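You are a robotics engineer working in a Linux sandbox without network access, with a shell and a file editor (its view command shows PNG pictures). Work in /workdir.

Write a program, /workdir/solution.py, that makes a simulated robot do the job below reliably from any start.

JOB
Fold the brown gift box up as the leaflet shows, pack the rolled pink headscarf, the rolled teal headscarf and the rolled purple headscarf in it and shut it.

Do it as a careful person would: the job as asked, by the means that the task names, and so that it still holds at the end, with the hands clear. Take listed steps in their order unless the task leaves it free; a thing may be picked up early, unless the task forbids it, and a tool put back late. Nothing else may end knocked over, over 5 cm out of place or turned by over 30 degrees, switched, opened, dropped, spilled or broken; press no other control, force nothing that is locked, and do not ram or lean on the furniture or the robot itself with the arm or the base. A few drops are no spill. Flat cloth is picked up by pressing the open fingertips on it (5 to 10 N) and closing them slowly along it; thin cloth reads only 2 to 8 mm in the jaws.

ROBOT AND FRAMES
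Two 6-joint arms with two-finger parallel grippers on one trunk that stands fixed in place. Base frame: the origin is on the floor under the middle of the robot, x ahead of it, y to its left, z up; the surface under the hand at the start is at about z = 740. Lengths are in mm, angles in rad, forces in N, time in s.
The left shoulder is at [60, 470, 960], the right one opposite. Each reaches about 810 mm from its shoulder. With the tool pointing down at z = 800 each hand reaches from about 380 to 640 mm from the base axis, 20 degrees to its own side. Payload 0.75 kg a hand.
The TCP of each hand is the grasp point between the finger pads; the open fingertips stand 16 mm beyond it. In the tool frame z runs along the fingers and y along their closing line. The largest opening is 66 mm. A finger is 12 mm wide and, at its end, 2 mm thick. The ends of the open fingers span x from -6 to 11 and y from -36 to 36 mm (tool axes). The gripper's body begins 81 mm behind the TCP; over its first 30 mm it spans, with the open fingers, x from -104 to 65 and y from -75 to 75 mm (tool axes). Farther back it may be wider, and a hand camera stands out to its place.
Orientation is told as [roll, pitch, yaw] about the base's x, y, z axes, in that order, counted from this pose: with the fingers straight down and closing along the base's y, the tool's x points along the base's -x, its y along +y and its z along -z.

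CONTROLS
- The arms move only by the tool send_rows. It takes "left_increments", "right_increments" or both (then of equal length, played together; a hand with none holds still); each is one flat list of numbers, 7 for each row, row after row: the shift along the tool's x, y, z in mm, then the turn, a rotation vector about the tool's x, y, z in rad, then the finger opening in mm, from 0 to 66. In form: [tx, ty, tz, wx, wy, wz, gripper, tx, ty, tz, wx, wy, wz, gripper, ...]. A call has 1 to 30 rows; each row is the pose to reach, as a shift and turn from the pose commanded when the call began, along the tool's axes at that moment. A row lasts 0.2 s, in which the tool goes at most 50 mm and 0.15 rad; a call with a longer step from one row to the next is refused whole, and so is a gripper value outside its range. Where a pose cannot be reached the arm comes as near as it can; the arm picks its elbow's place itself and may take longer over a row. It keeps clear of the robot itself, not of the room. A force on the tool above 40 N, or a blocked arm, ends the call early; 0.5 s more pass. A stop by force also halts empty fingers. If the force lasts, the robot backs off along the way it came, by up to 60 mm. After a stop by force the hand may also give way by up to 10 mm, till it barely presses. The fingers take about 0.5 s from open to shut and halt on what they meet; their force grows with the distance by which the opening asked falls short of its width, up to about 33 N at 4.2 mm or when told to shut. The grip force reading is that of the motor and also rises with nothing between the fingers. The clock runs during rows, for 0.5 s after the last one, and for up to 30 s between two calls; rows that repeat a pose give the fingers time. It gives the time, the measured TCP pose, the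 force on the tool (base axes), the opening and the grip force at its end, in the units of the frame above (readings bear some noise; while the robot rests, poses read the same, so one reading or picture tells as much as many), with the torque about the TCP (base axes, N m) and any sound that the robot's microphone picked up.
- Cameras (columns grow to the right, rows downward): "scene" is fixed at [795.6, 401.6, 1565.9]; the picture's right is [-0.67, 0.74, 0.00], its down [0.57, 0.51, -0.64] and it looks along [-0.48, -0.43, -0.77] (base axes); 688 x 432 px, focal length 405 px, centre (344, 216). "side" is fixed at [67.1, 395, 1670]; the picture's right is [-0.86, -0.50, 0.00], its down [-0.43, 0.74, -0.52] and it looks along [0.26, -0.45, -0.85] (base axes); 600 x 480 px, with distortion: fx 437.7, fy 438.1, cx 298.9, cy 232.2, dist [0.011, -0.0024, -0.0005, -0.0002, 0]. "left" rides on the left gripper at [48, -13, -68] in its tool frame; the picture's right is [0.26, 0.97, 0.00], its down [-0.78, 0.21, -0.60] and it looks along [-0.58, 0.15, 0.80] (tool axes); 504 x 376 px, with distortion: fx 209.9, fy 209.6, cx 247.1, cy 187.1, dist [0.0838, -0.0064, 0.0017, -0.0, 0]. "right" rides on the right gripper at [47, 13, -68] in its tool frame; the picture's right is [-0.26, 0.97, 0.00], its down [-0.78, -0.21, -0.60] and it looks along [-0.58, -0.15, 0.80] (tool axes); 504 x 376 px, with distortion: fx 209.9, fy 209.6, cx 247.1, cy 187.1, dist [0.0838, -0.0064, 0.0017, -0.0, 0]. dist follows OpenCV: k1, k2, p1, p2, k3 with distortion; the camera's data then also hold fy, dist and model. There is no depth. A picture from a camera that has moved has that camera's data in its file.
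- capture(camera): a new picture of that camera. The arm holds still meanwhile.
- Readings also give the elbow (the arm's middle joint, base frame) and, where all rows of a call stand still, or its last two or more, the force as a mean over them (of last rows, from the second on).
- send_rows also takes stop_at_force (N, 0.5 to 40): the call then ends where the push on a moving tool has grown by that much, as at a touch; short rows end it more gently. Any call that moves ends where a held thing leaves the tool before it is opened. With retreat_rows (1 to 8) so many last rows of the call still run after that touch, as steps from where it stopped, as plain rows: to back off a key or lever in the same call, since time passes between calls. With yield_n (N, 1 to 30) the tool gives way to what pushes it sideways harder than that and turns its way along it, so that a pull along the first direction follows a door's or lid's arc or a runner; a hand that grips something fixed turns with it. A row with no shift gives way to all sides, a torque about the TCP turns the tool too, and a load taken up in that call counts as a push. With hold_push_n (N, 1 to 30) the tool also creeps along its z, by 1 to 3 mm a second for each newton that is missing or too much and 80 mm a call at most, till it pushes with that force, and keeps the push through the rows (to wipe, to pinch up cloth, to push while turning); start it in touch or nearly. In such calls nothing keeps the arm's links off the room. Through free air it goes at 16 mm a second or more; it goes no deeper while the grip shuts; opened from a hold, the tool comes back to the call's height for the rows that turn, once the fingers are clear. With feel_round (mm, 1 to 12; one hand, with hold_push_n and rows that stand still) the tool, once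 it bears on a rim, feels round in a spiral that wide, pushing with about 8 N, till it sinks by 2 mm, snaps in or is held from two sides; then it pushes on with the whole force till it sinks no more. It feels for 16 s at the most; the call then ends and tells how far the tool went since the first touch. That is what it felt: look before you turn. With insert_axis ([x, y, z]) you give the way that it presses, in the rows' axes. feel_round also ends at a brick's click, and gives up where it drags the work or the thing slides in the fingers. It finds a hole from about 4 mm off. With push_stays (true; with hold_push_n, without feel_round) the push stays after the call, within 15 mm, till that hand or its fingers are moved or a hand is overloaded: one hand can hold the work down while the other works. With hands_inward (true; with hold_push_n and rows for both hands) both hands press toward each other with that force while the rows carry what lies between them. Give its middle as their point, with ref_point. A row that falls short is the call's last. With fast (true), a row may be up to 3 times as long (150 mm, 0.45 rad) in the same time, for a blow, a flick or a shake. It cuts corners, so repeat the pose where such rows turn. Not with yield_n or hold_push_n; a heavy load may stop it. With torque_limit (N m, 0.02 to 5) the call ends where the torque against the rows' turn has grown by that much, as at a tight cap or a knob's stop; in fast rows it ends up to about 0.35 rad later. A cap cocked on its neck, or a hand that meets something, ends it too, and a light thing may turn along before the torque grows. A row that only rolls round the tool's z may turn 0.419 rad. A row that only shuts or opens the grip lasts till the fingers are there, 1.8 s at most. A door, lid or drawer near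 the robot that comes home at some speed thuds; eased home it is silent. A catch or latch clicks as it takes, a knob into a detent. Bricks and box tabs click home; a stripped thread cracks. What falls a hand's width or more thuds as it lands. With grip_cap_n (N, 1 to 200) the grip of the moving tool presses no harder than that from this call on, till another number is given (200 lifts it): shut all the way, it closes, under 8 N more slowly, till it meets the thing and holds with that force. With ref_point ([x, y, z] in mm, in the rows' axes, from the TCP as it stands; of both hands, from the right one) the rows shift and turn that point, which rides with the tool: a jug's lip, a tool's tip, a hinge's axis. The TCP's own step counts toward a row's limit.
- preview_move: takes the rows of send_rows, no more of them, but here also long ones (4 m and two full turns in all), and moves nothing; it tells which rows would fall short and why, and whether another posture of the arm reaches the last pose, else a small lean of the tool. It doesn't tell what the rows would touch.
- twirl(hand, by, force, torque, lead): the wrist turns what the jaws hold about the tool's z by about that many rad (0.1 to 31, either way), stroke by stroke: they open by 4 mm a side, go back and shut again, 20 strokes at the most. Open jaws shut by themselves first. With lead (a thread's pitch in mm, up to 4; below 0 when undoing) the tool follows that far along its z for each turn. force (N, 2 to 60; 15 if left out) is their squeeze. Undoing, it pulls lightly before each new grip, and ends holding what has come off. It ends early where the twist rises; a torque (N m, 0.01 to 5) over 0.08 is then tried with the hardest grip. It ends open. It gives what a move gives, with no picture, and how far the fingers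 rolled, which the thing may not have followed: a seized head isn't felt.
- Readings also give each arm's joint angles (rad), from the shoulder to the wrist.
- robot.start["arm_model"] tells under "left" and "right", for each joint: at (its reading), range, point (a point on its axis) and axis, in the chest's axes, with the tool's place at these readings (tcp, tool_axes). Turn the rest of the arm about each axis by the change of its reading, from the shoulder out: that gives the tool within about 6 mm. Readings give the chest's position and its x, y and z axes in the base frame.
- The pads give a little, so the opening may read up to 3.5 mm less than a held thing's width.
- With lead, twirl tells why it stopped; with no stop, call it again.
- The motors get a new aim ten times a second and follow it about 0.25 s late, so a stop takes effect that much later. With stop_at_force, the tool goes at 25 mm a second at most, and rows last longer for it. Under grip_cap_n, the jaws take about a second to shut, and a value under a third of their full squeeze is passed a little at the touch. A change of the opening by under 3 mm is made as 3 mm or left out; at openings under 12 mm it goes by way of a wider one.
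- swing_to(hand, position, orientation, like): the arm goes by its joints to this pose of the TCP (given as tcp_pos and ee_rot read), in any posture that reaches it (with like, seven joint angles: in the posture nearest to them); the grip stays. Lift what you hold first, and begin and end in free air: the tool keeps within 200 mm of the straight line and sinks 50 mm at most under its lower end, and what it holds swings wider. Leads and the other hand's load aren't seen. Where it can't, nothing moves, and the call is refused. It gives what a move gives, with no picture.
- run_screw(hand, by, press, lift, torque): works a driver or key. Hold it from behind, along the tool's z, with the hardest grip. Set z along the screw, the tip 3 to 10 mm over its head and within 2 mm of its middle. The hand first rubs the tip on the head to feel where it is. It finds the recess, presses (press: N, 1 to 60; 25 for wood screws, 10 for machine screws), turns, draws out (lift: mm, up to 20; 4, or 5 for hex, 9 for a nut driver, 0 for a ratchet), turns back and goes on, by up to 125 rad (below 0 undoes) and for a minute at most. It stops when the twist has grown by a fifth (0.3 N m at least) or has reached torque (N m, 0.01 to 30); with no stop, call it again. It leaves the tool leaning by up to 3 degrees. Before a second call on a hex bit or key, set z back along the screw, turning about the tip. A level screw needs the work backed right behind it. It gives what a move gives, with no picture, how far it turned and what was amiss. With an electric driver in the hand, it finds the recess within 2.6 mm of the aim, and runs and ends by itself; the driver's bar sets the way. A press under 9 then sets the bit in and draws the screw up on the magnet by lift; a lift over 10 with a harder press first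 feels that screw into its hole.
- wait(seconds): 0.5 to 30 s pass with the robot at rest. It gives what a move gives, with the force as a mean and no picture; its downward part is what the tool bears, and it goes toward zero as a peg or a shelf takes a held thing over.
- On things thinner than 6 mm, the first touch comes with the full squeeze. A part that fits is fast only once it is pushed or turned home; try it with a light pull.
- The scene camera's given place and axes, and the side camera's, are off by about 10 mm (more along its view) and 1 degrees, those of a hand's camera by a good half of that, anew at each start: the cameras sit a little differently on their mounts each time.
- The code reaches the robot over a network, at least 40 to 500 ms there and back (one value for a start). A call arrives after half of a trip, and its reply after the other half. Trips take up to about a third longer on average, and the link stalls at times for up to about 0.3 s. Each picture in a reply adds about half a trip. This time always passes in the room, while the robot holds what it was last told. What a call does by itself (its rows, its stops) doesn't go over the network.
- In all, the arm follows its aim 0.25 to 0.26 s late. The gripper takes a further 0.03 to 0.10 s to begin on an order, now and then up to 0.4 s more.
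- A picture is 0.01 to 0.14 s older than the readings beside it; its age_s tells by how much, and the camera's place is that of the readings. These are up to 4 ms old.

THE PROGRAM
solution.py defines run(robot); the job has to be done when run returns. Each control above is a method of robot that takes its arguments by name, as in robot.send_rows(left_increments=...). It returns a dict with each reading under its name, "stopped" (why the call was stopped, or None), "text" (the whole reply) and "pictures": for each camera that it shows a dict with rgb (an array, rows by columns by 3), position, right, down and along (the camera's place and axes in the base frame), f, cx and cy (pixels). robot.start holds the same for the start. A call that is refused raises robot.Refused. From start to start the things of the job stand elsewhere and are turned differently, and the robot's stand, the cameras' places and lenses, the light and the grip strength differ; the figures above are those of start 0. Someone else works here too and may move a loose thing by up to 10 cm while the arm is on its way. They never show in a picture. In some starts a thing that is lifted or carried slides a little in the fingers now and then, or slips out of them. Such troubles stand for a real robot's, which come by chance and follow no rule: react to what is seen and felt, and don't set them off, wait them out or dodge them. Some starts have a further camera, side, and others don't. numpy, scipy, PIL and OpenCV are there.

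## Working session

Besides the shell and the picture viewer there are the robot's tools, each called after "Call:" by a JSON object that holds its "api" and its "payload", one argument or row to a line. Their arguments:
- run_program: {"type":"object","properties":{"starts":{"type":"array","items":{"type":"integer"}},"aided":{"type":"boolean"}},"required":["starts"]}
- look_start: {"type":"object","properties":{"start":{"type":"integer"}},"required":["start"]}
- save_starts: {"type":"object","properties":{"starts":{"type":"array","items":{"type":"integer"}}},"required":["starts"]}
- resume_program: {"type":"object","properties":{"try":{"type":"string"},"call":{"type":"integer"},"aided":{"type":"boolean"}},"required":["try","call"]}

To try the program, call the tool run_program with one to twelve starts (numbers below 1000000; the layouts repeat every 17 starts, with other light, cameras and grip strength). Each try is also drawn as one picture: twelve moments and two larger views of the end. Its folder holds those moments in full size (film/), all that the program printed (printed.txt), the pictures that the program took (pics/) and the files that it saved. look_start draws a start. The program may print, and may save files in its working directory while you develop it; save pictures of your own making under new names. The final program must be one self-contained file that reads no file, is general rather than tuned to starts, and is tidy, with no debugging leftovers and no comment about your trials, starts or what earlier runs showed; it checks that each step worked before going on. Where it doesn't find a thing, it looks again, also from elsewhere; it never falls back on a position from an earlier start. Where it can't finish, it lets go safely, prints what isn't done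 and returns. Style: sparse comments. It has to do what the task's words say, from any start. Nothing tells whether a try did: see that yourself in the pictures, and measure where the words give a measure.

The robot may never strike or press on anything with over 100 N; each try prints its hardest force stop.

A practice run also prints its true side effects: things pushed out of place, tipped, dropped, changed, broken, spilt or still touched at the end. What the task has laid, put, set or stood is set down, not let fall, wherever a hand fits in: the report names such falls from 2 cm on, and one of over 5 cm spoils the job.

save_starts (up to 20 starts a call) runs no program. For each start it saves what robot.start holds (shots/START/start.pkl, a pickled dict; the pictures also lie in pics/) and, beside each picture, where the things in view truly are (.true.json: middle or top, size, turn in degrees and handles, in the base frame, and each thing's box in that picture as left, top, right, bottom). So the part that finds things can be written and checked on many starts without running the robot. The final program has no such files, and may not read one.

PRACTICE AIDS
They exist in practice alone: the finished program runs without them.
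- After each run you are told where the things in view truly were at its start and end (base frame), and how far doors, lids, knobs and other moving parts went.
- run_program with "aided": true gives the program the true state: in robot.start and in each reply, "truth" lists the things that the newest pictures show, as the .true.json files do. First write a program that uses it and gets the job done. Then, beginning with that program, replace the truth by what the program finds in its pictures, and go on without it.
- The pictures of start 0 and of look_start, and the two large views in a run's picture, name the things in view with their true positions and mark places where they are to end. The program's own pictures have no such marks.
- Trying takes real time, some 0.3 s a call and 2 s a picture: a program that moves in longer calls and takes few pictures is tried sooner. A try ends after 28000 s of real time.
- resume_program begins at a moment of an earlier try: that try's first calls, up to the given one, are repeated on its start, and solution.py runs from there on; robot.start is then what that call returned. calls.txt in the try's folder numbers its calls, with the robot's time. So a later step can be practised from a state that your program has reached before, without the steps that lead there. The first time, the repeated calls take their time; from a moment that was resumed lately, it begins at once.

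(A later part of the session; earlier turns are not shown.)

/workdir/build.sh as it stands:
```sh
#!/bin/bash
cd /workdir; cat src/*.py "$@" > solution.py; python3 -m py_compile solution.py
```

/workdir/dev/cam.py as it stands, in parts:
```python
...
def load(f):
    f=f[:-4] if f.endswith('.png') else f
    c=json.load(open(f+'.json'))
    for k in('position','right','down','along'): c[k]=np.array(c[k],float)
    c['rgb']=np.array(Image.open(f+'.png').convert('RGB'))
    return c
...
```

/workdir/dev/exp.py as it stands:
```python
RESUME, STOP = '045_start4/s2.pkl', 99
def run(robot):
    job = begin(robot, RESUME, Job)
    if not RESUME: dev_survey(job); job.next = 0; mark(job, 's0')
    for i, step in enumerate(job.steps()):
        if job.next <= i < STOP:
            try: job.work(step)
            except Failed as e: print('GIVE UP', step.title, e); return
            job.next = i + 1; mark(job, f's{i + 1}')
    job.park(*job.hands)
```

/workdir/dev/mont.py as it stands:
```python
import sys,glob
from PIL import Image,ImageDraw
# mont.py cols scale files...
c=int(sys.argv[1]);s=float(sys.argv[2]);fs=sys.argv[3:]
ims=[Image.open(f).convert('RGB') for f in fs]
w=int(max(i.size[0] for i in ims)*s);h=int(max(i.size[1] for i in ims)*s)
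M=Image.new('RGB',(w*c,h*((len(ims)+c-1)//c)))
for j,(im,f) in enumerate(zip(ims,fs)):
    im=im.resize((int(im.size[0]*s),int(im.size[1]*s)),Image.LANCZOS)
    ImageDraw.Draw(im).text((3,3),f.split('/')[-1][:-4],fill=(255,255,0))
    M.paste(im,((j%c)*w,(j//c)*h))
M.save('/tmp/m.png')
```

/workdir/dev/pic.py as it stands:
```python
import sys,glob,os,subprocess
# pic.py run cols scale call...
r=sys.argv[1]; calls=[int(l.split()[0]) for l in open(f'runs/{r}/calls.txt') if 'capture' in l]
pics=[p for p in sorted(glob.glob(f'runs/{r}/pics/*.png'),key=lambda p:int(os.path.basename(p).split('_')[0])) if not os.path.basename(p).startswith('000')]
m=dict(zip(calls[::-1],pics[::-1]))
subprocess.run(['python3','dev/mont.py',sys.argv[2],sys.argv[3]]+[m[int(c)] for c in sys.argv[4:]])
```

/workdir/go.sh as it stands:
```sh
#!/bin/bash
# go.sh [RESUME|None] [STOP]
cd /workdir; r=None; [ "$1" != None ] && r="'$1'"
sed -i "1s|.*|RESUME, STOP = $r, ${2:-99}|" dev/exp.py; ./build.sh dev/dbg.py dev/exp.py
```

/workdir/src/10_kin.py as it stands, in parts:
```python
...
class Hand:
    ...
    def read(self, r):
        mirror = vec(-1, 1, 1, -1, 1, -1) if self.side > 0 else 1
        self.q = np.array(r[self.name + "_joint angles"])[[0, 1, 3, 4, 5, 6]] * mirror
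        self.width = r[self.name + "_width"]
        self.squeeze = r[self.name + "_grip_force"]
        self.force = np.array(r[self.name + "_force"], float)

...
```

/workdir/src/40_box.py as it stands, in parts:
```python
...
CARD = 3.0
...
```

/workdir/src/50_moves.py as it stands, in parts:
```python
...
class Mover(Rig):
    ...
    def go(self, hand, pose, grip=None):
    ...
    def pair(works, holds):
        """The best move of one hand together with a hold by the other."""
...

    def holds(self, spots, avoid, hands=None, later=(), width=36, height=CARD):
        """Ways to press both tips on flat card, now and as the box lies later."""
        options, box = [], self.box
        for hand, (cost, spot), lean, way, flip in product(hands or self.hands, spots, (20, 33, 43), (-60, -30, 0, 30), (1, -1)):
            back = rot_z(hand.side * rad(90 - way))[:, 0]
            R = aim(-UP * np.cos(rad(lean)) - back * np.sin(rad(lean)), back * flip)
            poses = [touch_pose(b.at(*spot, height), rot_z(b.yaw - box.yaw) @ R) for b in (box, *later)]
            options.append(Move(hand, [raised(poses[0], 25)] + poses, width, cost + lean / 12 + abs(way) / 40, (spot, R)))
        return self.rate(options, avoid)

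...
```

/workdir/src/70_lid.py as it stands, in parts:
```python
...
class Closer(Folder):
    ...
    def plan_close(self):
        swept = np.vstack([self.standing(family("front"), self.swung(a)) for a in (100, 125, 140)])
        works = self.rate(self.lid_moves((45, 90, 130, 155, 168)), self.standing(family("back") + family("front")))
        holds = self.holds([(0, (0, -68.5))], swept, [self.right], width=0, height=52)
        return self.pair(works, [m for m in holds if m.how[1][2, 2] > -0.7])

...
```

Call:
{"api": "resume_program", "payload": {
  "try": "045_start4",
  "call": 315,
  "aided": true
}}

```text
start 4: the program ran to its end; ended at 2254 s after 1026 calls; force stops 0; side effects: none; picture: runs/046_start4/film.png
truly, at the start (base frame, mm): brown gift box middle [401.0, -42.0, 741.0], turned 0.0 degrees; rolled pink headscarf middle [529.0, 325.0, 752.0], turned 117.0 degrees; brown gift box inside top [401.0, -40.0, 743.0], turned 0.0 degrees; rolled teal headscarf middle [333.0, -296.0, 752.0], turned -114.0 degrees; rolled purple headscarf middle [509.0, -291.0, 752.0], turned -111.0 degrees; brown gift box left back ear middle [280.0, 53.0, 741.0], turned to 0.0 degrees (shut 90.0, open 0.0); brown gift box left lid wing middle [290.0, 147.0, 741.0], turned to 0.0 degrees (shut 90.0, open 0.0); brown gift box inner wall middle [401.0, -192.0, 741.0], turned to -0.0 degrees (shut 90.0, open 0.0); brown gift box wall top middle [401.0, -165.0, 741.0], turned to -0.0 degrees (shut 90.0, open 0.0); brown gift box left side middle [280.0, -42.0, 741.0], turned to 0.0 degrees (shut 90.0, open 0.0); brown gift box front wall middle [401.0, -137.0, 741.0], turned to -0.0 degrees (shut 90.0, open 0.0); brown gift box back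 wall middle [401.0, 54.0, 741.0], turned to -0.0 degrees (shut 90.0, open 0.0); brown gift box left front ear middle [281.0, -139.0, 741.0], turned to -0.0 degrees (shut 90.0, open 0.0); brown gift box lid middle [400.0, 145.0, 741.0], turned to -0.0 degrees (shut 90.0, open 0.0); brown gift box lid flap middle [400.0, 231.0, 741.0], turned to 0.0 degrees (shut 90.0, open 0.0); brown gift box right front ear middle [522.0, -139.0, 741.0], turned to -0.0 degrees (shut 90.0, open 0.0)
truly, at the end (base frame, mm): brown gift box middle [369.0, -78.0, 741.0], turned 3.0 degrees; rolled pink headscarf middle [314.0, -72.0, 755.0], turned -178.0 degrees; brown gift box inside top [369.0, -77.0, 743.0], turned 3.0 degrees; rolled teal headscarf middle [422.0, -73.0, 755.0], turned 3.0 degrees; rolled purple headscarf middle [368.0, -80.0, 755.0], turned 1.0 degrees; brown gift box lid flap middle [358.0, 142.0, 870.0], turned to 37.4 degrees (shut 90.0, open 0.0); brown gift box left lid wing middle [269.0, 71.0, 827.0], turned to 89.7 degrees (shut 90.0, open 0.0); brown gift box lid middle [361.0, 84.0, 811.0], turned to 0.2 degrees (shut 90.0, open 0.0); brown gift box right lid wing middle [453.0, 80.0, 827.0], turned to 90.2 degrees (shut 90.0, open 0.0); brown gift box left back ear middle [295.0, -11.0, 766.0], turned to 83.9 degrees (shut 90.0, open 0.0); brown gift box back wall middle [365.0, 12.0, 756.0], turned to 37.0 degrees (shut 90.0, open 0.0); brown gift box right back ear middle [436.0, -4.0, 766.0], turned to 83.9 degrees (shut 90.0, open 0.0); brown gift box left side middle [272.0, -83.0, 766.0], turned to 88.6 degrees (shut 90.0, open 0.0); brown gift box wall top middle [373.0, -147.0, 790.0], turned to 80.4 degrees (shut 90.0, open 0.0); brown gift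 box left front ear middle [305.0, -150.0, 766.0], turned to 89.9 degrees (shut 90.0, open 0.0); brown gift box right side middle [466.0, -74.0, 766.0], turned to 88.6 degrees (shut 90.0, open 0.0)
truly, parts that move: brown gift box left back ear turns from 90 (shut) to 0 (open) degrees: 0 at the start, -25.9 to 157.1 on the way, 83.9 at the end; brown gift box left lid wing turns from 90 (shut) to 0 (open) degrees: 0 at the start, 0 to 172 on the way, 89.7 at the end; brown gift box inner wall turns from 90 (shut) to 0 (open) degrees: -0 at the start, -1 to 110.4 on the way, 98.6 at the end; brown gift box wall top turns from 90 (shut) to 0 (open) degrees: -0 at the start, -0 to 98.7 on the way, 80.4 at the end; brown gift box left side turns from 90 (shut) to 0 (open) degrees: 0 at the start, 0 to 145.8 on the way, 88.6 at the end; brown gift box front wall turns from 90 (shut) to 0 (open) degrees: -0 at the start, -0 to 92.4 on the way, 89.5 at the end; brown gift box back wall turns from 90 (shut) to 0 (open) degrees: -0 at the start, -0.1 to 90.5 on the way, 37 at the end; brown gift box left front ear turns from 90 (shut) to 0 (open) degrees: -0 at the start, -25.9 to 156.6 on the way, 89.9 at the end
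8.4, 'lid': -2.7}
 L943 lid 3v [-0.4 -0.2 -0.2] {'back': (36, 9), 'lid': (2, -3), 'flap': (45, 34), 'wing-': (95, 92)}
  948 back 11 [-0.  -0.3 -0.9] (0, 1) (30, 10) [-0.   0.3 -0.9] w36.1/36 g0 F[-1.2 -2.4 17.3] [380.0, -70.0] -2.0  {}
  956 gripped w2.0/1 g26 F[ 1.3 -2.6 -0.1] d[ 0.6 -0.4] H[-0.5 -2.6 17.9] [380.0, -69.0] -2.0  {'wing-': 90.1}
  961 hoisted w2.0/1 g26 F[-4.4  8.7  1.4] d[-0.1 -0.3] H[ 1.5 -7.8 18.5] [380.0, -69.0] -2.0  {'back ear+': 86.8, 'back': 58.5, 'lid': 0.8, 'back ear-': 86.7}
 L971 lid 2v [0.1 1.4 0.2] {'lid': (3, 3)}
  979 up w8.7/9 g0 F[-3.1  4.1  0.3] d[-0.9  1.5] H[ 2.5 -2.7 16.9] [379.0, -68.0] -2.0  {'lid': 10.2, 'flap': 36.5, 'back': 90.5, 'back ear+': 90.0, 'wing-': 89.7}
 L995 lid 3v [ -5.3 -11.1   4.8] {'lid': (2, 0), 'flap': (34, 37), 'back ear-': (80, 84)}
MARK s12 996
packing the pink headscarf: the pink headscarf keeps moving
 L1098 base 3v [-0. -0.  0.] {'base': (0, 0)}
  1125 grasp pink left [12, 0, 1] w41.2/0 g12 F[-0.7  0.6  3.1] [373.0, -78.0] 3.0  {}
  1133 carried w41.2/0 g12 F[-2.6  5.2 -0.3] [373.0, -78.0] 3.0  {}
  1140 put w41.2/0 g12 F[0.1 0.7 2.8] [372.0, -78.0] 3.0  {}
 L1160 base 3v [-7.  -0.8 -0.2] {'base': (0, 0)}
  1170 grasp pink right [0, 7, 1] w42.0/0 g12 F[ 0.2  1.1 -0.4] [366.0, -79.0] 3.0  {}
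  1174 carried w42.0/0 g12 F[ 2.2  3.1 -2.2] [366.0, -79.0] 3.0  {}
  1179 put w42.0/0 g12 F[0.4 1.1 0.1] [366.0, -79.0] 3.0  {}
 L1198 base 3v [-0. -0. -0.] {'base': (0, 0)}
MARK s13 1199
  1206 grasp teal right [0, 0, 1] w41.2/0 g12 F[-1.5 -1.   0.9] [366.0, -79.0] 3.0  {}
  1215 carried w41.2/0 g12 F[ 1.5  0.9 -1.2] [366.0, -79.0] 3.0  {}
  1218 put w41.2/0 g11 F[-0.4 -1.5  0.9] [366.0, -79.0] 3.0  {}
 L1237 base 3v [ 1.6 -0.2  0.3] {'base': (0, 0)}
MARK s14 1238
  1245 grasp purple right [0, 0, 1] w41.2/0 g12 F[ 4.3  2.4 -0.1] [368.0, -79.0] 3.0  {}
  1253 carried w41.2/0 g12 F[-0.8 -0.6 -1. ] [368.0, -79.0] 3.0  {}
  1256 put w41.2/0 g12 F[0.5 0.7 0.9] [368.0, -79.0] 3.0  {}
 L1275 base 3v [ 1.4  0.4 -0.3] {'base': (0, 0)}
MARK s15 1276
shutting the lid: no room for both hands
 L1289 lid 3v [ 0.  0. -0.] {'lid': (0, 0)}
shutting the lid: no room for both hands
 L1302 lid 3v [ 0. -0.  0.] {'lid': (0, 0)}
shutting the lid: no room for both hands
 L1315 lid 3v [ 0.  0. -0.] {'lid': (0, 0)}
shutting the lid: no room for both hands
 L1328 lid 3v [ 0. -0.  0.] {'lid': (0, 0)}
shutting the lid: no room for both hands
 L1341 lid 3v [ 0.  0. -0.] {'lid': (0, 0)}
GIVE UP shutting the lid five attempts failed
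```

```bash
cd /workdir
sed -n 1,85p runs/046_start4/printed.txt | cut -c1-230
```

```text
  321 ear front ear+ right 4 w4.5/5 g1 F[-0.9  1.3 17.7] [392.0, -21.0] 0.0  {'side+': 80.8}
  TROUBLE 330 ['stops so far: 1', 'stopped in row 3 (left hand): the held thing left the tool; the commanded pose is now the measured one']
  335 top [-0.2  0.4 -0.9] 4.3 w0.0/0 g21 F[-0.7  0.5  3.7] d[ 0.2 -0.6] H[ 1.4  3.2 11.9] [393.0, -21.0] 0.0  {'side+': 87.6, 'front ear+': 156.8}
 L350 front ear+ 3v [ 2.7 -1.8 -0.4] {'front ear+': (82, 87)}
MARK s3 351
  358 ear back ear+ left 3 w4.8/5 g2 F[ 0.6  0.8 21.2] [396.0, -23.0] 0.0  {'side+': 80.0}
  371 top [-0.2 -0.4 -0.9] 4.3 w0.0/0 g20 F[-5.   4.5  1.9] d[ 0.5 -3.5] H[ 2.8 -0.1 16.6] [397.0, -25.0] 0.0  {'side+': 87.8, 'back ear+': 158.3}
 L386 back ear+ 3v [-10.6   0.5  -1.2] {'back ear+': (82, 82)}
MARK s4 387
  393 ear front ear- right 4 w5.6/5 g0 F[ 0.3  0.2 20.8] [389.0, -26.0] 0.0  {}
  403 top [-0.   0.5 -0.9] 5.7 w0.0/0 g20 F[ 2.2  1.1 -2.1] d[-0.6  0.8] H[ 0.6  0.4 19.5] [389.0, -25.0] 0.0  {'side-': 85.8, 'front ear-': 156.6}
 L420 front ear- 3v [ 0.2 -0.5  0.7] {'front ear-': (82, 80)}
MARK s5 421
  429 ear back ear- left 5 w5.3/5 g0 F[ 2.3  4.9 16.3] [392.0, -25.0] 0.0  {}
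  440 top [-0.  -0.5 -0.9] 5.6 w0.0/0 g20 F[-0.5  2.2 -0.8] d[ 0.8 -0.8] H[-0.5 -1.3 19.7] [392.0, -25.0] 0.0  {'side-': 85.6, 'back ear-': 157.1}
 L457 back ear- 3v [-1.  -0.9  0.4] {'back ear-': (82, 80)}
MARK s6 458
  466 grasp teal right [0, 0, 1] w41.2/0 g13 F[ 1.   1.3 -0.5] [391.0, -26.0] 0.0  {}
  473 carried w41.2/0 g13 F[ 1.9  0.4 -1.3] [391.0, -26.0] 0.0  {}
  477 put w41.2/0 g12 F[0.7 0.5 0.7] [391.0, -26.0] 0.0  {}
  490 grasp purple right [0, 0, 1] w41.2/0 g13 F[1.7 1.3 3.8] [391.0, -26.0] 0.0  {}
  494 carried w41.2/0 g12 F[-1.2  0.5 -1.7] [391.0, -26.0] 0.0  {}
  501 put w41.2/0 g12 F[1.1 0.5 1.5] [391.0, -26.0] 0.0  {}
  510 sweep top right [-30. -28.  -1.  40.  20.  40.] -3 w14.0/14 g0 F[ 2.4 -3.8 20.6] [391.0, -28.0] 0.0  {'front ear-': 75.9}
  516 poked tips [-5.  43.  37.1 38.3] w42.0/40 g5 F[  2.1 -11.3   4.1] d[-0.3  0. ] H[ 2.8  4.2 20.1] [391.0, -27.0] 1.0  {'top': 33.0, 'inner': 14.8}
 L523 top 2v [ 0.  -0.6  0.4] {'top': (18, 11), 'front ear-': (80, 76)}
  536 top tips [-37.1  62.4 -13.   44.3] w29.7/30 g1 F[-1.6 -3.7  2.4] d[-0.4  0.1] H[ 2.  -0.6 19.9] [390.0, -27.0] 1.0  {'inner': 10.1, 'top': 98.7}
 L551 top 3v [-1.  -0.3 -0.1] {'top': (58, 52), 'front ear-': (76, 64)}
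MARK s7 552
  565 pried tips [-22.   83.1  24.7  35.7] w66.1/66 g1 F[ 1.8 -4.4 -4.9] d[-0.2 -0.6] H[ 1.   4.9 25. ] [389.0, -26.0] 1.0  {'front': 54.6, 'front ear-': 75.6, 'side-': 72.3}
 L572 front 2v [-1.1  1.4 -0. ] {'front': (27, 24), 'side-': (77, 72), 'front ear-': (64, 76)}
  577 roll [ 0  0 -1] 1 w65.5/66 g0 F[-1.9 -1.1  1.5] d[-0.4 -0.5] H[-1.   0.2 25.9] [389.0, -26.0] 1.0  {}
rolling the front wall in: the inner wall jammed
 L637 front 3v [-2.   2.8  0.2] {'front': (24, 51), 'inner': (1, 9), 'side-': (72, 80), 'front ear-': (76, 80)}
  646 roll [ 0  0 -1] 0 w66.1/66 g0 F[-1.6 -2.7  1.6] d[1.  0.6] H[ 1.4 -2.2 24.4] [387.0, -24.0] 1.0  {'front': 49.7}
  TROUBLE 684 ['stops so far: 1', 'stopped in row 1 (right hand): the held thing left the tool; the commanded pose is now the measured one']
  686 rolled tips [-24.5  21.7   3.9  25.7] w28.3/28 g1 F[-0.4  3.3  0.6] d[0.  0.4] H[ 4.6 -2.  16.1] [387.0, -24.0] 1.0  {'inner': 52.0, 'top': 96.7, 'front': 89.0, 'front ear+': 89.6, 'front ear-': 89.6, 'side+': 90.0, 'side-':
  696 squeezed tips [-9.3 11.1  4.7 14.8] w14.0/0 g26 F[-0.5 -2.9  2.5] d[0.1 1.7] H[-1.8  1.4 19.6] [387.0, -23.0] 1.0  {'inner': 110.2, 'front': 90.5, 'top': 69.8}
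  698 down 0  tips [-9.8 13.2 -0.2 14.4] w9.2/0 g26 F[ 1.1  1.2 -2.8] d[0.1 1.7] H[-0.2  1.3 19.5] [387.0, -23.0] 1.0  {}
  700 down 12  tips [-9.2 13.8  0.7 15.1] w9.5/0 g26 F[-1.1 -4.5 17.7] d[0.1 1.7] H[ 0.2  0.1 17.1] [387.0, -23.0] 1.0  {}
  702 down 18 heard: click, click tips [-9.1 11.   4.3 14.3] w13.4/0 g26 F[-2.5 -6.6 22.6] d[0.1 1.7] H[-0.5  0.3 18.3] [387.0, -23.0] 1.0  {'inner': 100.0, 'top': 80.5}
 L719 front 3v [ 1.1 -0.8  0.6] {'front': (90, 90)}
MARK s8 720
  725 sweep wing+ left [-18.   0.  -1.  66.  20.  12.] 11 w36.1/36 g0 F[ 5.1  0.6 26.2] [388.0, -23.0] 1.0  {}
  734 poked tips [-36.5  33.1  29.8  28.4] w66.1/66 g0 F[13.6  0.9  4.3] d[-1.   0.6] H[-7.2  1.7 25.4] [388.0, -23.0] 2.0  {'wing+': 43.1}
 L741 wing+ 2v [0.2 0.6 0.2] {'wing+': (18, 17)}
  755 top tips [-57.4  13.3 -29.9   7.5] w27.7/28 g0 F[ 1.1  3.2 14.2] d[-0.1  0.5] H[-1.  -0.6 27.5] [388.0, -23.0] 2.0  {'wing+': 172.0}
 L770 wing+ 3v [ 0.4 -1.1  0.1] {'wing+': (97, 90)}
MARK s9 771
  785 dragged to [398. -65.   0.] lag [-2.1  2.5 -2.8 -3.1] [394.0, -58.0] 0.0  {}
 L802 base 3v [-7.9 -4.2 -0.1] {'base': (0, 0)}
  807 sweep wing- left [ 0.  0. -1. 66. 12. 40.] 9 w36.1/36 g0 F[ 1.7 -0.8 24.7] [384.0, -67.0] 0.0  {}
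  815 poked tips [-43.2  38.1  23.2  33.1] w66.1/66 g0 F[-11.1   3.3   7.1] d[ 0.6 -0.7] H[10.1  0.  22.6] [384.0, -67.0] 0.0  {'wing-': 56.4}
 L822 wing- 2v [-0.5  1.  -0.2] {'wing-': (18, 30)}
  835 top tips [-52.6  26.  -31.8   8.2] w26.9/28 g0 F[ 3.8 -0.7  9.3] d[-0.4  0.7] H[-1.9 -1.1 21. ] [384.0, -67.0] 0.0  {'wing-': 172.0}
 L852 wing- 3v [ 0.2 -1.5 -0.1] {'wing-': (97, 95)}
MARK s10 853
  857 sweep flap left [30.  0.  1. 40. 20. 12.] 13 w36.1/36 g0 F[-1.5 -0.6 24. ] [384.0, -67.0] 0.0  {}
  862 poked tips [-22.1  40.1  19.4  34.5] w41.4/40 g5 F[ 2.8 10.5  6.4] d[ 1.4 -1.3] H[-0.8 -9.3 20.9] [380.0, -69.0] -2.0  {'flap': 60.3}
 L869 flap 2v [-4.7 -0.9 -1.6] {'flap': (18, 30)}
  878 top tips [-31.   39.4   1.2  31.3] w32.8/32 g2 F[-3.1  5.6 -0.8] d[-0.7  0. ] H[-1.2 -7.9 23.7] [380.0, -69.0] -2.0  {'flap': 89.1}
 L893 flap 3v [ 0.8 -0.1 -0. ] {'flap': (53, 45)}
MARK s11 894
  898 back 11 [-0.  -0.3 -0.9] (0, 1) (30, 10) [-0.   0.3 -0.9] w35.8/36 g0 F[-2.7 -0.5 18.4] [380.0, -69.0] -2.0  {}
  905 gripped w2.0/1 g26 F[-1.5  1.8  0.7] d[ 1.  -0.5] H[-2.9 -1.5 18.7] [380.0, -69.0] -2.0  {'wing-': 91.2}
  909 hoisted w2.0/1 g26 F[-5.3  7.5  0.2] d[ 0.1 -0.6] H[ 1.  -2.3 17.8] [380.0, -69.0] -2.0  {'side+': 88.7, 'back ear+': 85.9, 'back': 50.0, 'lid': 4.9, 'back ear-': 85.8}
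 L919 lid 2v [-0.8  0.3 -0. ] {'back': (18, 14), 'lid': (3, 3)}
  927 up w9.0/9 g0 F[-2.4  3.   0.4] d[0.  0.1] H[-1.4 -3.  17.9] [380.0, -69.0] -2.0  {'back': 8.4, 'lid': -2.7}
 L943 lid 3v [-0.4 -0.2 -0.2] {'back': (36, 9), 'lid': (2, -3), 'flap': (45, 34), 'wing-': (95, 92)}
  948 back 11 [-0.  -0.3 -0.9] (0, 1) (30, 10) [-0.   0.3 -0.9] w36.1/36 g0 F[-1.2 -2.4 17.3] [380.0, -70.0] -2.0  {}
  956 gripped w2.0/1 g26 F[ 1.3 -2.6 -0.1] d[ 0.6 -0.4] H[-0.5 -2.6 17.9] [380.0, -69.0] -2.0  {'wing-': 90.1}
  961 hoisted w2.0/1 g26 F[-4.4  8.7  1.4] d[-0.1 -0.3] H[ 1.5 -7.8 18.5] [380.0, -69.0] -2.0  {'back ear+': 86.8, 'back': 58.5, 'lid': 0.8, 'back ear-': 86.7}
 L971 lid 2v [0.1 1.4 0.2] {'lid': (3, 3)}
  979 up w8.7/9 g0 F[-3.1  4.1  0.3] d[-0.9  1.5] H[ 2.5 -2.7 16.9] [379.0, -68.0] -2.0  {'lid': 10.2, 'flap': 36.5, 'back': 90.5, 'back ear+': 90.0, 'wing-': 89.7}
 L995 lid 3v [ -5.3 -11.1   4.8] {'lid': (2, 0), 'flap': (34, 37), 'back ear-': (80, 84)}
MARK s12 996
packing the pink headscarf: the pink headscarf keeps moving
 L1098 base 3v [-0. -0.  0.] {'base': (0, 0)}
  1125 grasp pink left [12, 0, 1] w41.2/0 g12 F[-0.7  0.6  3.1] [373.0, -78.0] 3.0  {}
  1133 carried w41.2/0 g12 F[-2.6  5.2 -0.3] [373.0, -78.0] 3.0  {}
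  1140 put w41.2/0 g12 F[0.1 0.7 2.8] [372.0, -78.0] 3.0  {}
 L1160 base 3v [-7.  -0.8 -0.2] {'base': (0, 0)}
  1170 grasp pink right [0, 7, 1] w42.0/0 g12 F[ 0.2  1.1 -0.4] [366.0, -79.0] 3.0  {}
  1174 carried w42.0/0 g12 F[ 2.2  3.1 -2.2] [366.0, -79.0] 3.0  {}
  1179 put w42.0/0 g12 F[0.4 1.1 0.1] [366.0, -79.0] 3.0  {}
```

View /workdir/runs/046_start4/film.png

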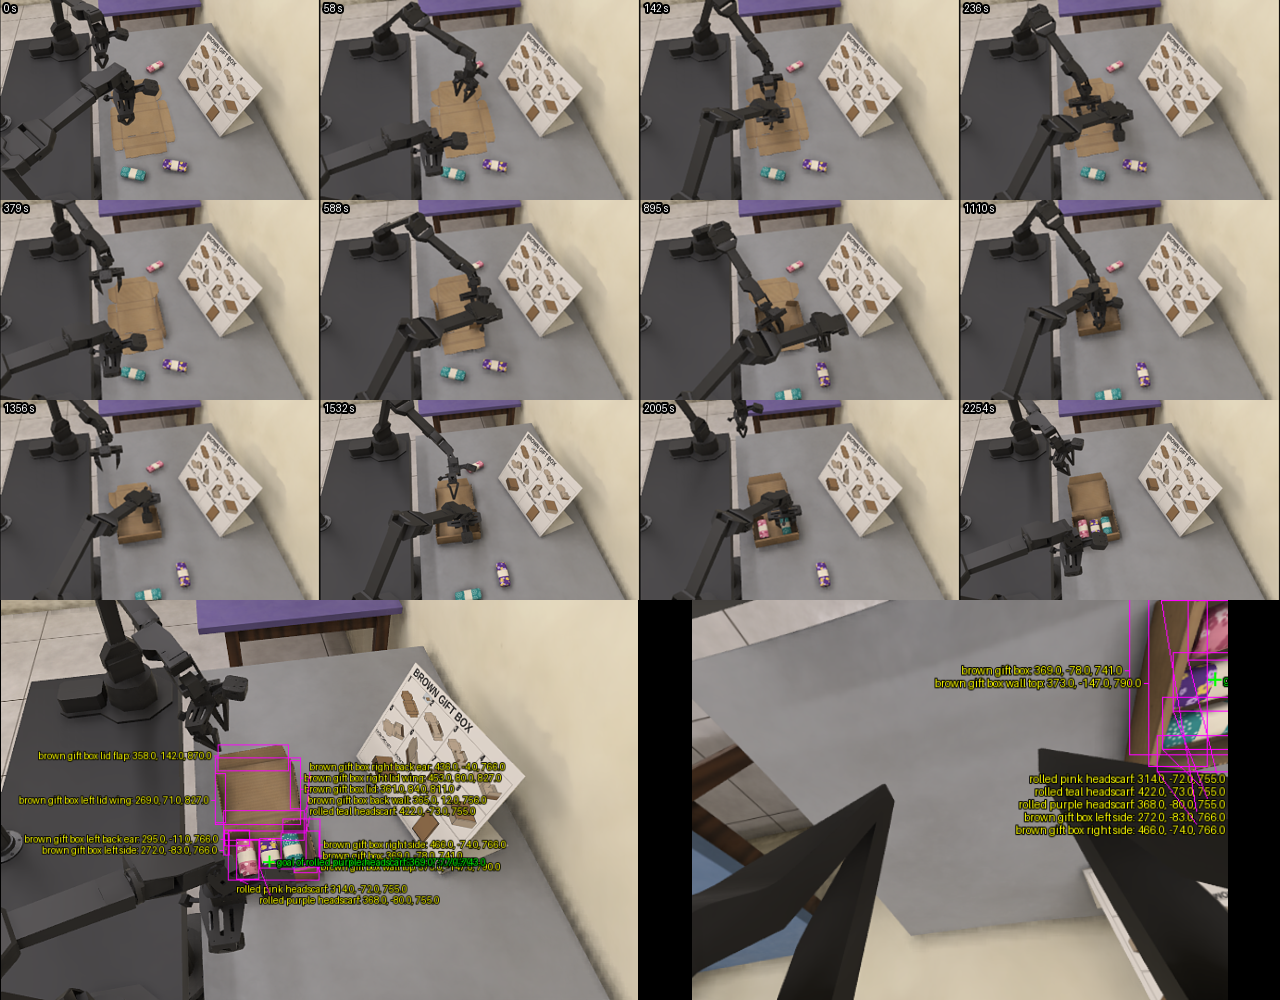

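```bash
cd /workdir && python3 - <<'E'
def sub(f,a,b,n=1):
    s=open(f).read(); assert s.count(a)>=1,(f,a); open(f,'w').write(s.replace(a,b) if n==0 else s.replace(a,b,n))
sub('src/50_moves.py','later=(), width=36, height=CARD):','later=(), width=36, height=CARD, leans=(20, 33, 43)):')
sub('src/50_moves.py','spots, (20, 33, 43), (-60','spots, leans, (-60')
sub('src/70_lid.py','''width=0, height=52)
        return self.pair(works, [m for m in holds if m.how[1][2, 2] > -0.7])''','''width=0, height=52, leans=(48,))
        return self.pair(works, holds)''')
E
cat > dev/sub.py <<'E'
def sub(f,a,b,n=1):
    f='/workdir/'+f; s=open(f).read(); assert s.count(a)>=1,(f,a); open(f,'w').write(s.replace(a,b) if n==0 else s.replace(a,b,n))
def cut(f,a,b,new):
    f='/workdir/'+f; s=open(f).read(); i=s.index(a); j=s.index(b,i) if b else len(s); open(f,'w').write(s[:i]+new+s[j:])
E
./go.sh 046_start4/s15.pkl; awk '$1>=577 && $1<=622' runs/046_start4/log.txt | cut -c1-190 | sed 's/.*| //' | tail -32; python3 - <<'E'
import sys; sys.path.insert(0,'/workdir/dev')
from data import *
for n in ('1098','1160','1198'):
    name,vs,prior,box,T,sc=pickle.load(open(f'/workdir/runs/046_start4/loc{n}.pkl','rb'))
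    print(n,box['x'],box['y'],{k:v and (round(v['x']),round(v['y']),round(v['yaw']*57.3)) for k,v in sc.items()},[(k[7:10],t['centre'],t['yaw']) for k,t in T.items() if 'scarf' in k])
E
grep capture runs/046_start4/calls.txt | awk '$1>996 && $1<1160 {printf "%s ", $1}'
```

```text
r tip[399.5 -85.7 807.3] m9.1 o14 F[ 0.1 -1.4  5.5] w45.6 g0 q5=0.76 
r tip[395.5 -88.1 799.8] m0.8 o14 F[ 2.3 -2.2  2.2] w46.2 g1 q5=0.76 
r tip[394.6 -86.  795.7] m5.4 o10 F[-1.6 -4.5  3.3] w49.8 g1 q5=0.74 
r tip[394.2 -85.8 793.2] m5.0 o12 F[ 0.8 -1.1 -0.8] w49.3 g0 q5=0.69 
r tip[394.3 -83.  793.5] m5.0 o9 F[ 0.  -2.5 -0.4] w49.3 g0 q5=0.66 
r tip[394.9 -80.5 792. ] m6.0 o9 F[-1.4 -2.9  3.2] w46.5 g0 q5=0.65 
r tip[394.2 -79.5 791.9] m4.7 o10 F[-1.9 -3.5  3.8] w46.5 g1 q5=0.67 
r tip[394.5 -81.  790.3] m2.3 o11 F[-0.8 -1.2  3.7] w46.5 g0 q5=0.67 
r tip[395.1 -80.6 789.3] m3.6 o11 F[-1.4 -2.   3.6] w43.7 g0 q5=0.72 
r tip[394.9 -79.9 789.3] m5.1 o14 F[-2.4 -4.7  8.3] w43.7 g0 q5=0.78 
r tip[394.4 -80.  788. ] m4.0 o15 F[-3.1 -2.6  9.1] w43.7 g1 q5=0.79 
r tip[394.8 -79.9 787.3] m3.7 o20 F[-1.5 -0.8 11.3] w43.7 g0 q5=0.78 
r tip[395.1 -82.8 785.4] m5.4 o4 F[3.4 2.  2.4] w44.0 g1 q5=0.68 
r tip[393.8 -86.  784.7] m6.9 o3 F[ 3.4  0.4 -0.5] w46.8 g0 q5=0.65 
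r tip[394.5 -84.9 788.8] m2.8 o6 F[ 3.7  0.2 -2.2] w47.0 g0 q5=0.65 
r tip[394.  -87.  792.8] m7.8 o11 F[ 1.4 -1.4  3.3] w47.3 g1 q5=0.70 
r tip[392.1 -85.  788.9] m9.3 o9 F[ 0.3 -1.5 -0.7] w46.8 g0 q5=0.65 
r tip[392.5 -82.7 790.2] m4.9 o10 F[-2.  -2.8  3.8] w47.0 g0 q5=0.67 
r tip[391.8 -79.4 787.7] m6.7 o10 F[-2.1 -1.7  4.6] w44.5 g1 q5=0.74 
r tip[393.  -80.1 786.2] m2.6 o15 F[0.2 2.1 3.8] w44.5 g1 q5=0.73 
r tip[392.5 -83.  783.7] m4.9 o8 F[-3.1 -4.8  4.8] w44.2 g0 q5=0.80 
r tip[392.7 -80.3 782.8] m4.6 o9 F[-3.7 -3.   4.9] w42.0 g2 q5=0.87 
r tip[392.3 -80.2 783.5] m4.7 o12 F[-4.4 -2.7  8.8] w41.4 g0 q5=0.97 
r tip[393.  -80.1 783.3] m3.8 o17 F[-6.9 -4.5 12.1] w41.4 g1 q5=0.97 
r tip[392.4 -80.5 782.3] m3.6 o20 F[-4.4 -2.5 11.9] w41.4 g0 q5=0.97 
r tip[393.  -80.3 784.2] m7.0 o18 F[-8.  -6.6 14.7] w40.6 g6 q5=1.08 
r tip[392.5 -79.9 784.1] m7.0 o26 F[-7.7 -4.8 18.5] w40.6 g6 q5=1.08 
r tip[392.8 -79.6 783.7] m6.5 o29 F[-10.8  -6.9  23.2] w40.6 g6 q5=1.08 
r tip[393.1 -79.8 784.9] m10.2 o32 F[-12.2 -10.5  25.6] w40.3 g6 q5=1.22 
r tip[393.2 -80.3 784.8] m9.5 o32 F[-12.7  -9.9  26.4] w40.3 g6 q5=1.22 
r tip[392.7 -80.3 783.7] m1.2 o1 F[-1.  -3.3  8.1] w40.3 g4 q5=1.22 
r tip[393.3 -80.4 784.8] m0.2 o1 F[0.5 0.5 5.4] w52.4 g0 q5=1.22 
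1098 379.3166455032173 -80.22506818687214 {'pink': None, 'teal': (389, -399, 90), 'purple': (540, -339, 0)} [('pin', [529.0, 325.0, 752.0], 117.0), ('tea', [381.0, -397.0, 752.0], -90.0), ('pur', [534.0, -336.0, 752.0], 179.0)]
1160 372.31664690321674 -81.02506802636421 {'pink': (323, -63, 3), 'teal': (389, -399, 90), 'purple': (540, -339, 0)} [('pin', [319.0, -64.0, 755.0], -176.0), ('tea', [381.0, -397.0, 752.0], -90.0), ('pur', [534.0, -336.0, 752.0], 179.0)]
1198 372.31664550321733 -81.02506818636425 {'pink': (317, -68, 4), 'teal': (389, -399, 90), 'purple': (540, -339, 0)} [('pin', [313.0, -71.0, 755.0], -177.0), ('tea', [381.0, -397.0, 752.0], -90.0), ('pur', [534.0, -336.0, 752.0], 179.0)]
999 1002 1005 1008 1011 1014 1017 1020 1023 1026 1029 1032 1035 1038 1041 1044 1047 1050 1053 1056 1059 1062 1065 1068 1071 1074 1077 1080 1083 1090 1094 1098 1102 1105 1108 1111 1114 1117 1120 1125 1133 1140 1144 1148 1152 1156 
```

Call:
{"api": "resume_program", "payload": {
  "try": "046_start4",
  "call": 1276,
  "aided": true
}}

```text
start 4: the program ran to its end; ended at 2207 s after 63 calls; force stops 0; side effects: none; picture: runs/047_start4/film.png
truly, at the start (base frame, mm): brown gift box middle [401.0, -42.0, 741.0], turned 0.0 degrees; rolled pink headscarf middle [529.0, 325.0, 752.0], turned 117.0 degrees; brown gift box inside top [401.0, -40.0, 743.0], turned 0.0 degrees; rolled teal headscarf middle [333.0, -296.0, 752.0], turned -114.0 degrees; rolled purple headscarf middle [509.0, -291.0, 752.0], turned -111.0 degrees; brown gift box left back ear middle [280.0, 53.0, 741.0], turned to 0.0 degrees (shut 90.0, open 0.0); brown gift box left lid wing middle [290.0, 147.0, 741.0], turned to 0.0 degrees (shut 90.0, open 0.0); brown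 gift box inner wall middle [401.0, -192.0, 741.0], turned to -0.0 degrees (shut 90.0, open 0.0); brown gift box wall top middle [401.0, -165.0, 741.0], turned to -0.0 degrees (shut 90.0, open 0.0); brown gift box left side middle [280.0, -42.0, 741.0], turned to 0.0 degrees (shut 90.0, open 0.0); brown gift box front wall middle [401.0, -137.0, 741.0], turned to -0.0 degrees (shut 90.0, open 0.0); brown gift box back wall middle [401.0, 54.0, 741.0], turned to -0.0 degrees (shut 90.0, open 0.0); brown gift box left front ear middle [281.0, -139.0, 741.0], turned to -0.0 degrees (shut 90.0, open 0.0); brown gift box lid middle [400.0, 145.0, 741.0], turned to -0.0 degrees (shut 90.0, open 0.0); brown gift box lid flap middle [400.0, 231.0, 741.0], turned to 0.0 degrees (shut 90.0, open 0.0); brown gift box right front ear middle [522.0, -139.0, 741.0], turned to -0.0 degrees (shut 90.0, open 0.0)
truly, at the end (base frame, mm): brown gift box middle [372.0, -80.0, 741.0], turned 5.0 degrees; rolled pink headscarf middle [525.0, 325.0, 752.0], turned 113.0 degrees; brown gift box inside top [372.0, -79.0, 743.0], turned 5.0 degrees; rolled teal headscarf middle [423.0, -77.0, 755.0], turned 3.0 degrees; rolled purple headscarf middle [369.0, -83.0, 755.0], turned 2.0 degrees; brown gift box left front ear middle [311.0, -154.0, 766.0], turned to 89.6 degrees (shut 90.0, open 0.0); brown gift box wall top middle [378.0, -149.0, 790.0], turned to 80.4 degrees (shut 90.0, open 0.0); brown gift box front wall middle [378.0, -152.0, 766.0], turned to 89.5 degrees (shut 90.0, open 0.0); brown gift box inner wall middle [378.0, -145.0, 767.0], turned to 98.6 degrees (shut 90.0, open 0.0); brown gift box lid flap middle [377.0, -140.0, 767.0], turned to 85.9 degrees (shut 90.0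, open 0.0); brown gift box right front ear middle [445.0, -143.0, 766.0], turned to 89.6 degrees (shut 90.0, open 0.0); brown gift box left side middle [276.0, -88.0, 766.0], turned to 89.4 degrees (shut 90.0, open 0.0); brown gift box left lid wing middle [280.0, -83.0, 770.0], turned to 89.7 degrees (shut 90.0, open 0.0); brown gift box lid middle [372.0, -73.0, 788.0], turned to 93.8 degrees (shut 90.0, open 0.0); brown gift box right lid wing middle [464.0, -68.0, 770.0], turned to 89.3 degrees (shut 90.0, open 0.0); brown gift box right side middle [469.0, -72.0, 766.0], turned to 89.4 degrees (shut 90.0, open 0.0)
truly, parts that move: brown gift box left back ear turns from 90 (shut) to 0 (open) degrees: 0 at the start, -9.1 to 157.1 on the way, 89.6 at the end; brown gift box left lid wing turns from 90 (shut) to 0 (open) degrees: 0 at the start, 0 to 172 on the way, 89.7 at the end; brown gift box inner wall turns from 90 (shut) to 0 (open) degrees: -0 at the start, -1 to 110.4 on the way, 98.6 at the end; brown gift box wall top turns from 90 (shut) to 0 (open) degrees: -0 at the start, -0 to 98.7 on the way, 80.4 at the end; brown gift box left side turns from 90 (shut) to 0 (open) degrees: 0 at the start, 0 to 90.8 on the way, 89.4 at the end; brown gift box front wall turns from 90 (shut) to 0 (open) degrees: -0 at the start, -0 to 92.4 on the way, 89.5 at the end; brown gift box back wall turns from 90 (shut) to 0 (open) degrees: -0 at the start, -0.1 to 90.5 on the way, 87.4 at the end; brown gift box left front ear turns from 90 (shut) to 0 (open) degrees: -0 at the start, -9.1 to 156.6 on the way, 89.6 at the end
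  1281 close 10 (0, 1) [-0.   0.7 -0.7] w0.0/0 g19 F[ 0.9 -0.6 20.5] [372.0, -76.0] 5.0  {'back': 35.1}
  1293 140 w66.1/66 g0 F[-0.2 -0.5  3.7] d[ 0.2 -0.8] H[ 4.8 -1.9 20.3] [372.0, -76.0] 5.0  {'lid': 50.4, 'back': 90.5, 'back ear+': 90.0, 'back ear-': 90.0}
  1312 tucked L[-3.5 10.   1.5] w0.0/0 g19 F[ 0.4 -5.1  2.6] [373.0, -80.0] 5.0  {'flap': 92.4, 'back': 86.2, 'lid': 81.6}
  1316 off w53.5/52 g2 F[ 3.  -2.2  5.2] [372.0, -80.0] 5.0  {}
  1322 pressed w0.0/0 g19 F[ 1.3 -0.9  3.7] [372.0, -80.0] 5.0  {'back': 87.4, 'flap': 86.2, 'lid': 93.5}
 L1336 lid 3v [ 2.8 -1.   1.9] {'lid': (91, 94), 'back ear+': (84, 90), 'back ear-': (84, 90)}
MARK s16 1337
```

```bash
cd /workdir; mkdir -p backup/src_047; cp src/* backup/src_047/; python3 dev/pic.py 046_start4 4 0.62 999 1002 1005 1008 1011 1014 1017 1020 1120 1144 1148 1152
```

```text
(no output)
```

View /tmp/m.png

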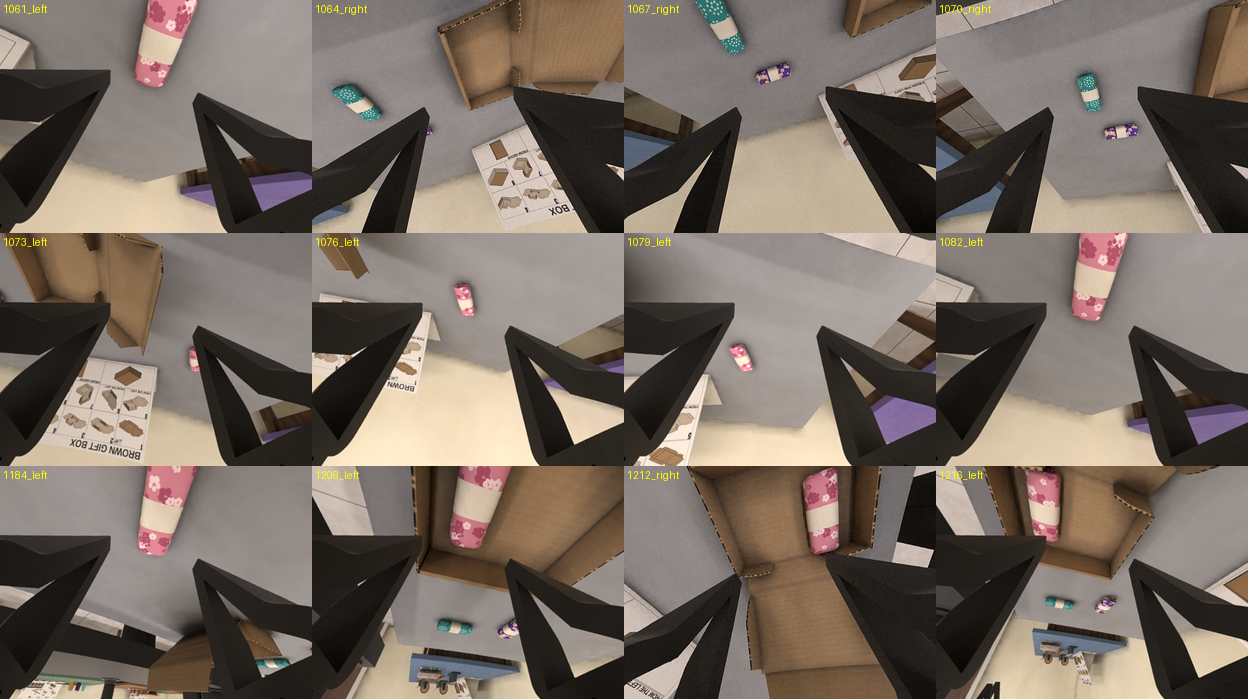

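```bash
cd /workdir && awk '$1>=647 && $1<=686' runs/046_start4/log.txt | cut -c1-190 | sed 's/ t.*| r//' | awk '{printf "%s;", $0; if (NR%2==0) print ""}' | sed 's/q5=[0-9.]*//g'; echo; awk '$1>=905 && $1<=928' runs/046_start4/log.txt | sed 's/|.*//' | cut -c1-100; python3 dev/pic.py 046_start4 4 0.55 909 915 917 927 961 967 969 979
```

```text
647 tip[394.7 -96.7 795.6] m7.6 o15 F[-2.8 -2.5 -1.1] w66.1 g0  ;648 tip[395.2 -96.5 795.5] m1.6 o22 F[-0.4 -1.4 -1.7] w66.1 g0  ;
649 tip[394.8 -94.5 796.2] m1.5 o23 F[ 0.5 -1.  -2.5] w66.1 g0  ;650 tip[393.7 -90.8 799.5] m2.1 o24 F[ 0.6 -0.4 -2.3] w66.1 g0  ;
651 tip[393.8 -88.3 801. ] m2.2 o19 F[-1.3 -2.3 -1.8] w66.1 g0  ;652 tip[393.5 -87.6 800.6] m0.5 o20 F[-0.9 -2.1 -0.5] w66.1 g0  ;
653 tip[393.  -85.6 801.6] m0.5 o16 F[-1.8 -3.5 -0.1] w66.1 g0  ;654 tip[393.9 -82.  802.7] m1.2 o16 F[-2.1 -4.2  0.5] w66.1 g0  ;
655 tip[393.4 -79.1 802.6] m1.1 o18 F[-2.2 -4.4  0.5] w66.1 g0  ;656 tip[394.9 -81.3 803.4] m5.6 o5 F[ 1.3 -0.2  1.1] w46.2 g1  ;
657 tip[395.5 -84.8 800.3] m2.5 o5 F[ 1.  -1.   1.6] w46.2 g0  ;658 tip[394.1 -84.1 796.6] m3.9 o13 F[-2.8 -5.8  1.2] w49.6 g1  ;
659 tip[393.5 -81.9 794.4] m4.5 o23 F[-0.4 -2.5 -1.4] w49.3 g0  ;660 tip[393.7 -79.7 794.1] m4.3 o22 F[ 0.4 -1.  -1.2] w49.0 g0  ;
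661 tip[394.  -78.7 792.4] m4.3 o15 F[-1.9 -2.8  0.5] w46.2 g0  ;662 tip[393.5 -77.2 791.1] m4.4 o9 F[-1.3 -2.9  3.8] w46.2 g0  ;
663 tip[393.3 -77.7 789.8] m3.6 o9 F[-1.9 -3.7  5.1] w46.2 g0  ;664 tip[393.8 -77.1 786. ] m4.3 o9 F[-1.3 -2.7  5. ] w43.4 g1  ;
665 tip[393.4 -80.1 786.1] m6.5 o16 F[1.7 0.5 0.1] w43.7 g2  ;666 tip[392.6 -80.9 788.7] m6.1 o17 F[ 2.9 -0.3 -0.7] w47.0 g1  ;
667 tip[392.3 -82.7 793. ] m7.3 o4 F[ 0.3 -2.   2.4] w47.0 g1  ;668 tip[390.8 -80.7 788.6] m9.9 o23 F[ 0.2 -1.9 -0.5] w47.0 g0  ;
669 tip[391.5 -79.  790.4] m5.2 o9 F[-2.6 -3.2  3. ] w46.8 g0  ;670 tip[392.  -77.5 787.4] m5.8 o8 F[-2.1 -3.2  2.7] w44.2 g1  ;
671 tip[391.3 -77.5 785.2] m4.2 o8 F[-2.3 -3.4  4.1] w44.0 g0  ;672 tip[392.3 -77.7 784.5] m2.9 o7 F[-2.5 -3.   4.6] w41.7 g2  ;
673 tip[391.8 -77.6 783.6] m4.2 o6 F[-2.9 -3.5  6. ] w40.9 g0  ;674 tip[392.2 -78.5 780.9] m3.5 o5 F[-3.8 -5.5  8.7] w40.6 g0  ;
675 tip[391.5 -78.1 780.8] m6.0 o4 F[-5.  -5.6 11.2] w38.9 g4  ;676 tip[392.8 -78.6 780.5] m4.8 o7 F[-8.4 -8.1 16.3] w38.9 g3  ;
677 tip[392.3 -79.2 778.8] m3.3 o9 F[-9.  -7.8 14.9] w38.6 g3  ;678 tip[391.5 -82.8 768.2] m11.0 o5 F[-1.8 -2.9  5.4] w37.5 g0  ;
679 tip[392.4 -81.3 767.3] m6.4 o20 F[-0.4  1.8  0.6] w37.8 g1  ;680 tip[392.4 -81.3 769.5] m4.2 o18 F[ 3.1  5.2 -0.5] w38.4 g2  ;
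681 tip[391.7 -82.2 768.9] m5.0 o18 F[0.9 6.3 0.9] w35.6 g3  ;682 tip[392.4 -83.1 769.7] m1.4 o16 F[-0.1  3.5  1.3] w33.3 g5  ;
683 tip[392.8 -84.2 768.2] m2.0 o11 F[-3.6 -1.9  4.4] w31.4 g4  ;684 tip[394.5 -86.7 763.6] m4.0 o8 F[1.2 2.9 1.9] w28.3 g1  stopped in row 1 (right hand): the held thing l;
685 tip[394.2 -87.  763.7] m3.9 o8 F[-0.4  3.3  0.6] w28.3 g1  ;
906 t1502 l tip[303.1 135.5 789.7] m24.3 o19 F[-0.9  2.1 -5.8] w2.0 g26 q5=0.67 
907 t1504 l tip[301.9 103.6 836.8] m46.5 o10 F[-4.   6.5 -3. ] w2.0 g26 q5=0.99 
908 t1506 l tip[300.9  62.7 866.9] m50.9 o7 F[-5.3  7.5  0.2] w2.0 g26 q5=1.33 
910 t1508 l tip[302.5 108.4 828.6] m59.3 o8 F[-2.3 -0.7  2.9] w2.0 g26 q5=0.87 
911 t1509 l tip[308.9 115.3 822. ] m4.6 o8 F[ 0.8 -1.3  1.7] w30.0 g0 q5=0.84 
912 t1510 l tip[308.3 116.5 821. ] m1.7 o3 F[-2.2  2.8 -0.1] w30.0 g0 q5=0.84 
913 t1511 l tip[308.1 117.5 870.4] m48.6 o9 F[ 0.3  0.3 -1.6] w30.0 g0 q5=0.99 
914 t1513 l tip[409.4 175.6 925.6] m129.6 o11 F[ 0.7 -0.3 -1.6] w66.1 g0 q5=1.10 
915 t1514 l tip[407.6 172.9 928.4] m2.5 o8 F[ 0.6  0.3 -1.7] w66.1 g0 q5=1.09 
917 t1518 l tip[334.2 143.4 928.5] m90.6 o2 F[ 2.1 -2.6 -0.3] w66.1 g0 q5=0.93 
918 t1519 l tip[336.8 143.7 926.4] m1.6 o6 F[-0.6  0.4  1.1] w66.1 g0 q5=0.93 
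920 t1524 l tip[398.3 203.1 763.2] m202.3 o5 F[-2.5  1.1  2.3] w6.4 g0 q5=0.95 
921 t1525 l tip[395.1 169.5 764.1] m30.6 o4 F[-3.2  1.6  1.9] w6.7 g0 q5=0.91 
922 t1526 l tip[396.  158.1 810.4] m47.7 o7 F[ 0.   1.  -0.7] w6.7 g0 q5=0.90 
923 t1528 l tip[391.1 123.7 863.8] m63.6 o8 F[-0.4  0.  -2.3] w6.7 g0 q5=0.85 
924 t1529 l tip[389.   68.9 888.7] m60.0 o5 F[-3.   1.8  0.2] w6.7 g0 q5=0.78 
925 t1531 l tip[387.9  12.3 897.2] m57.1 o7 F[-2.   2.2 -0.6] w6.7 g0 q5=0.73 
926 t1532 l tip[387.3 -13.3 884.5] m27.9 o6 F[-2.4  3.   0.4] w9.0 g0 q5=0.71 
928 t1535 l tip[394.8 133.4 852.4] m152.4 o8 F[ 1.2 -0.4  0.5] w9.0 g0 q5=0.87 Traceback (most recent call last):
  File "/workdir/dev/pic.py", line 6, in <module>
    subprocess.run(['python3','dev/mont.py',sys.argv[2],sys.argv[3]]+[m[int(c)] for c in sys.argv[4:]])
                                                                      ~^^^^^^^^
KeyError: 915
```

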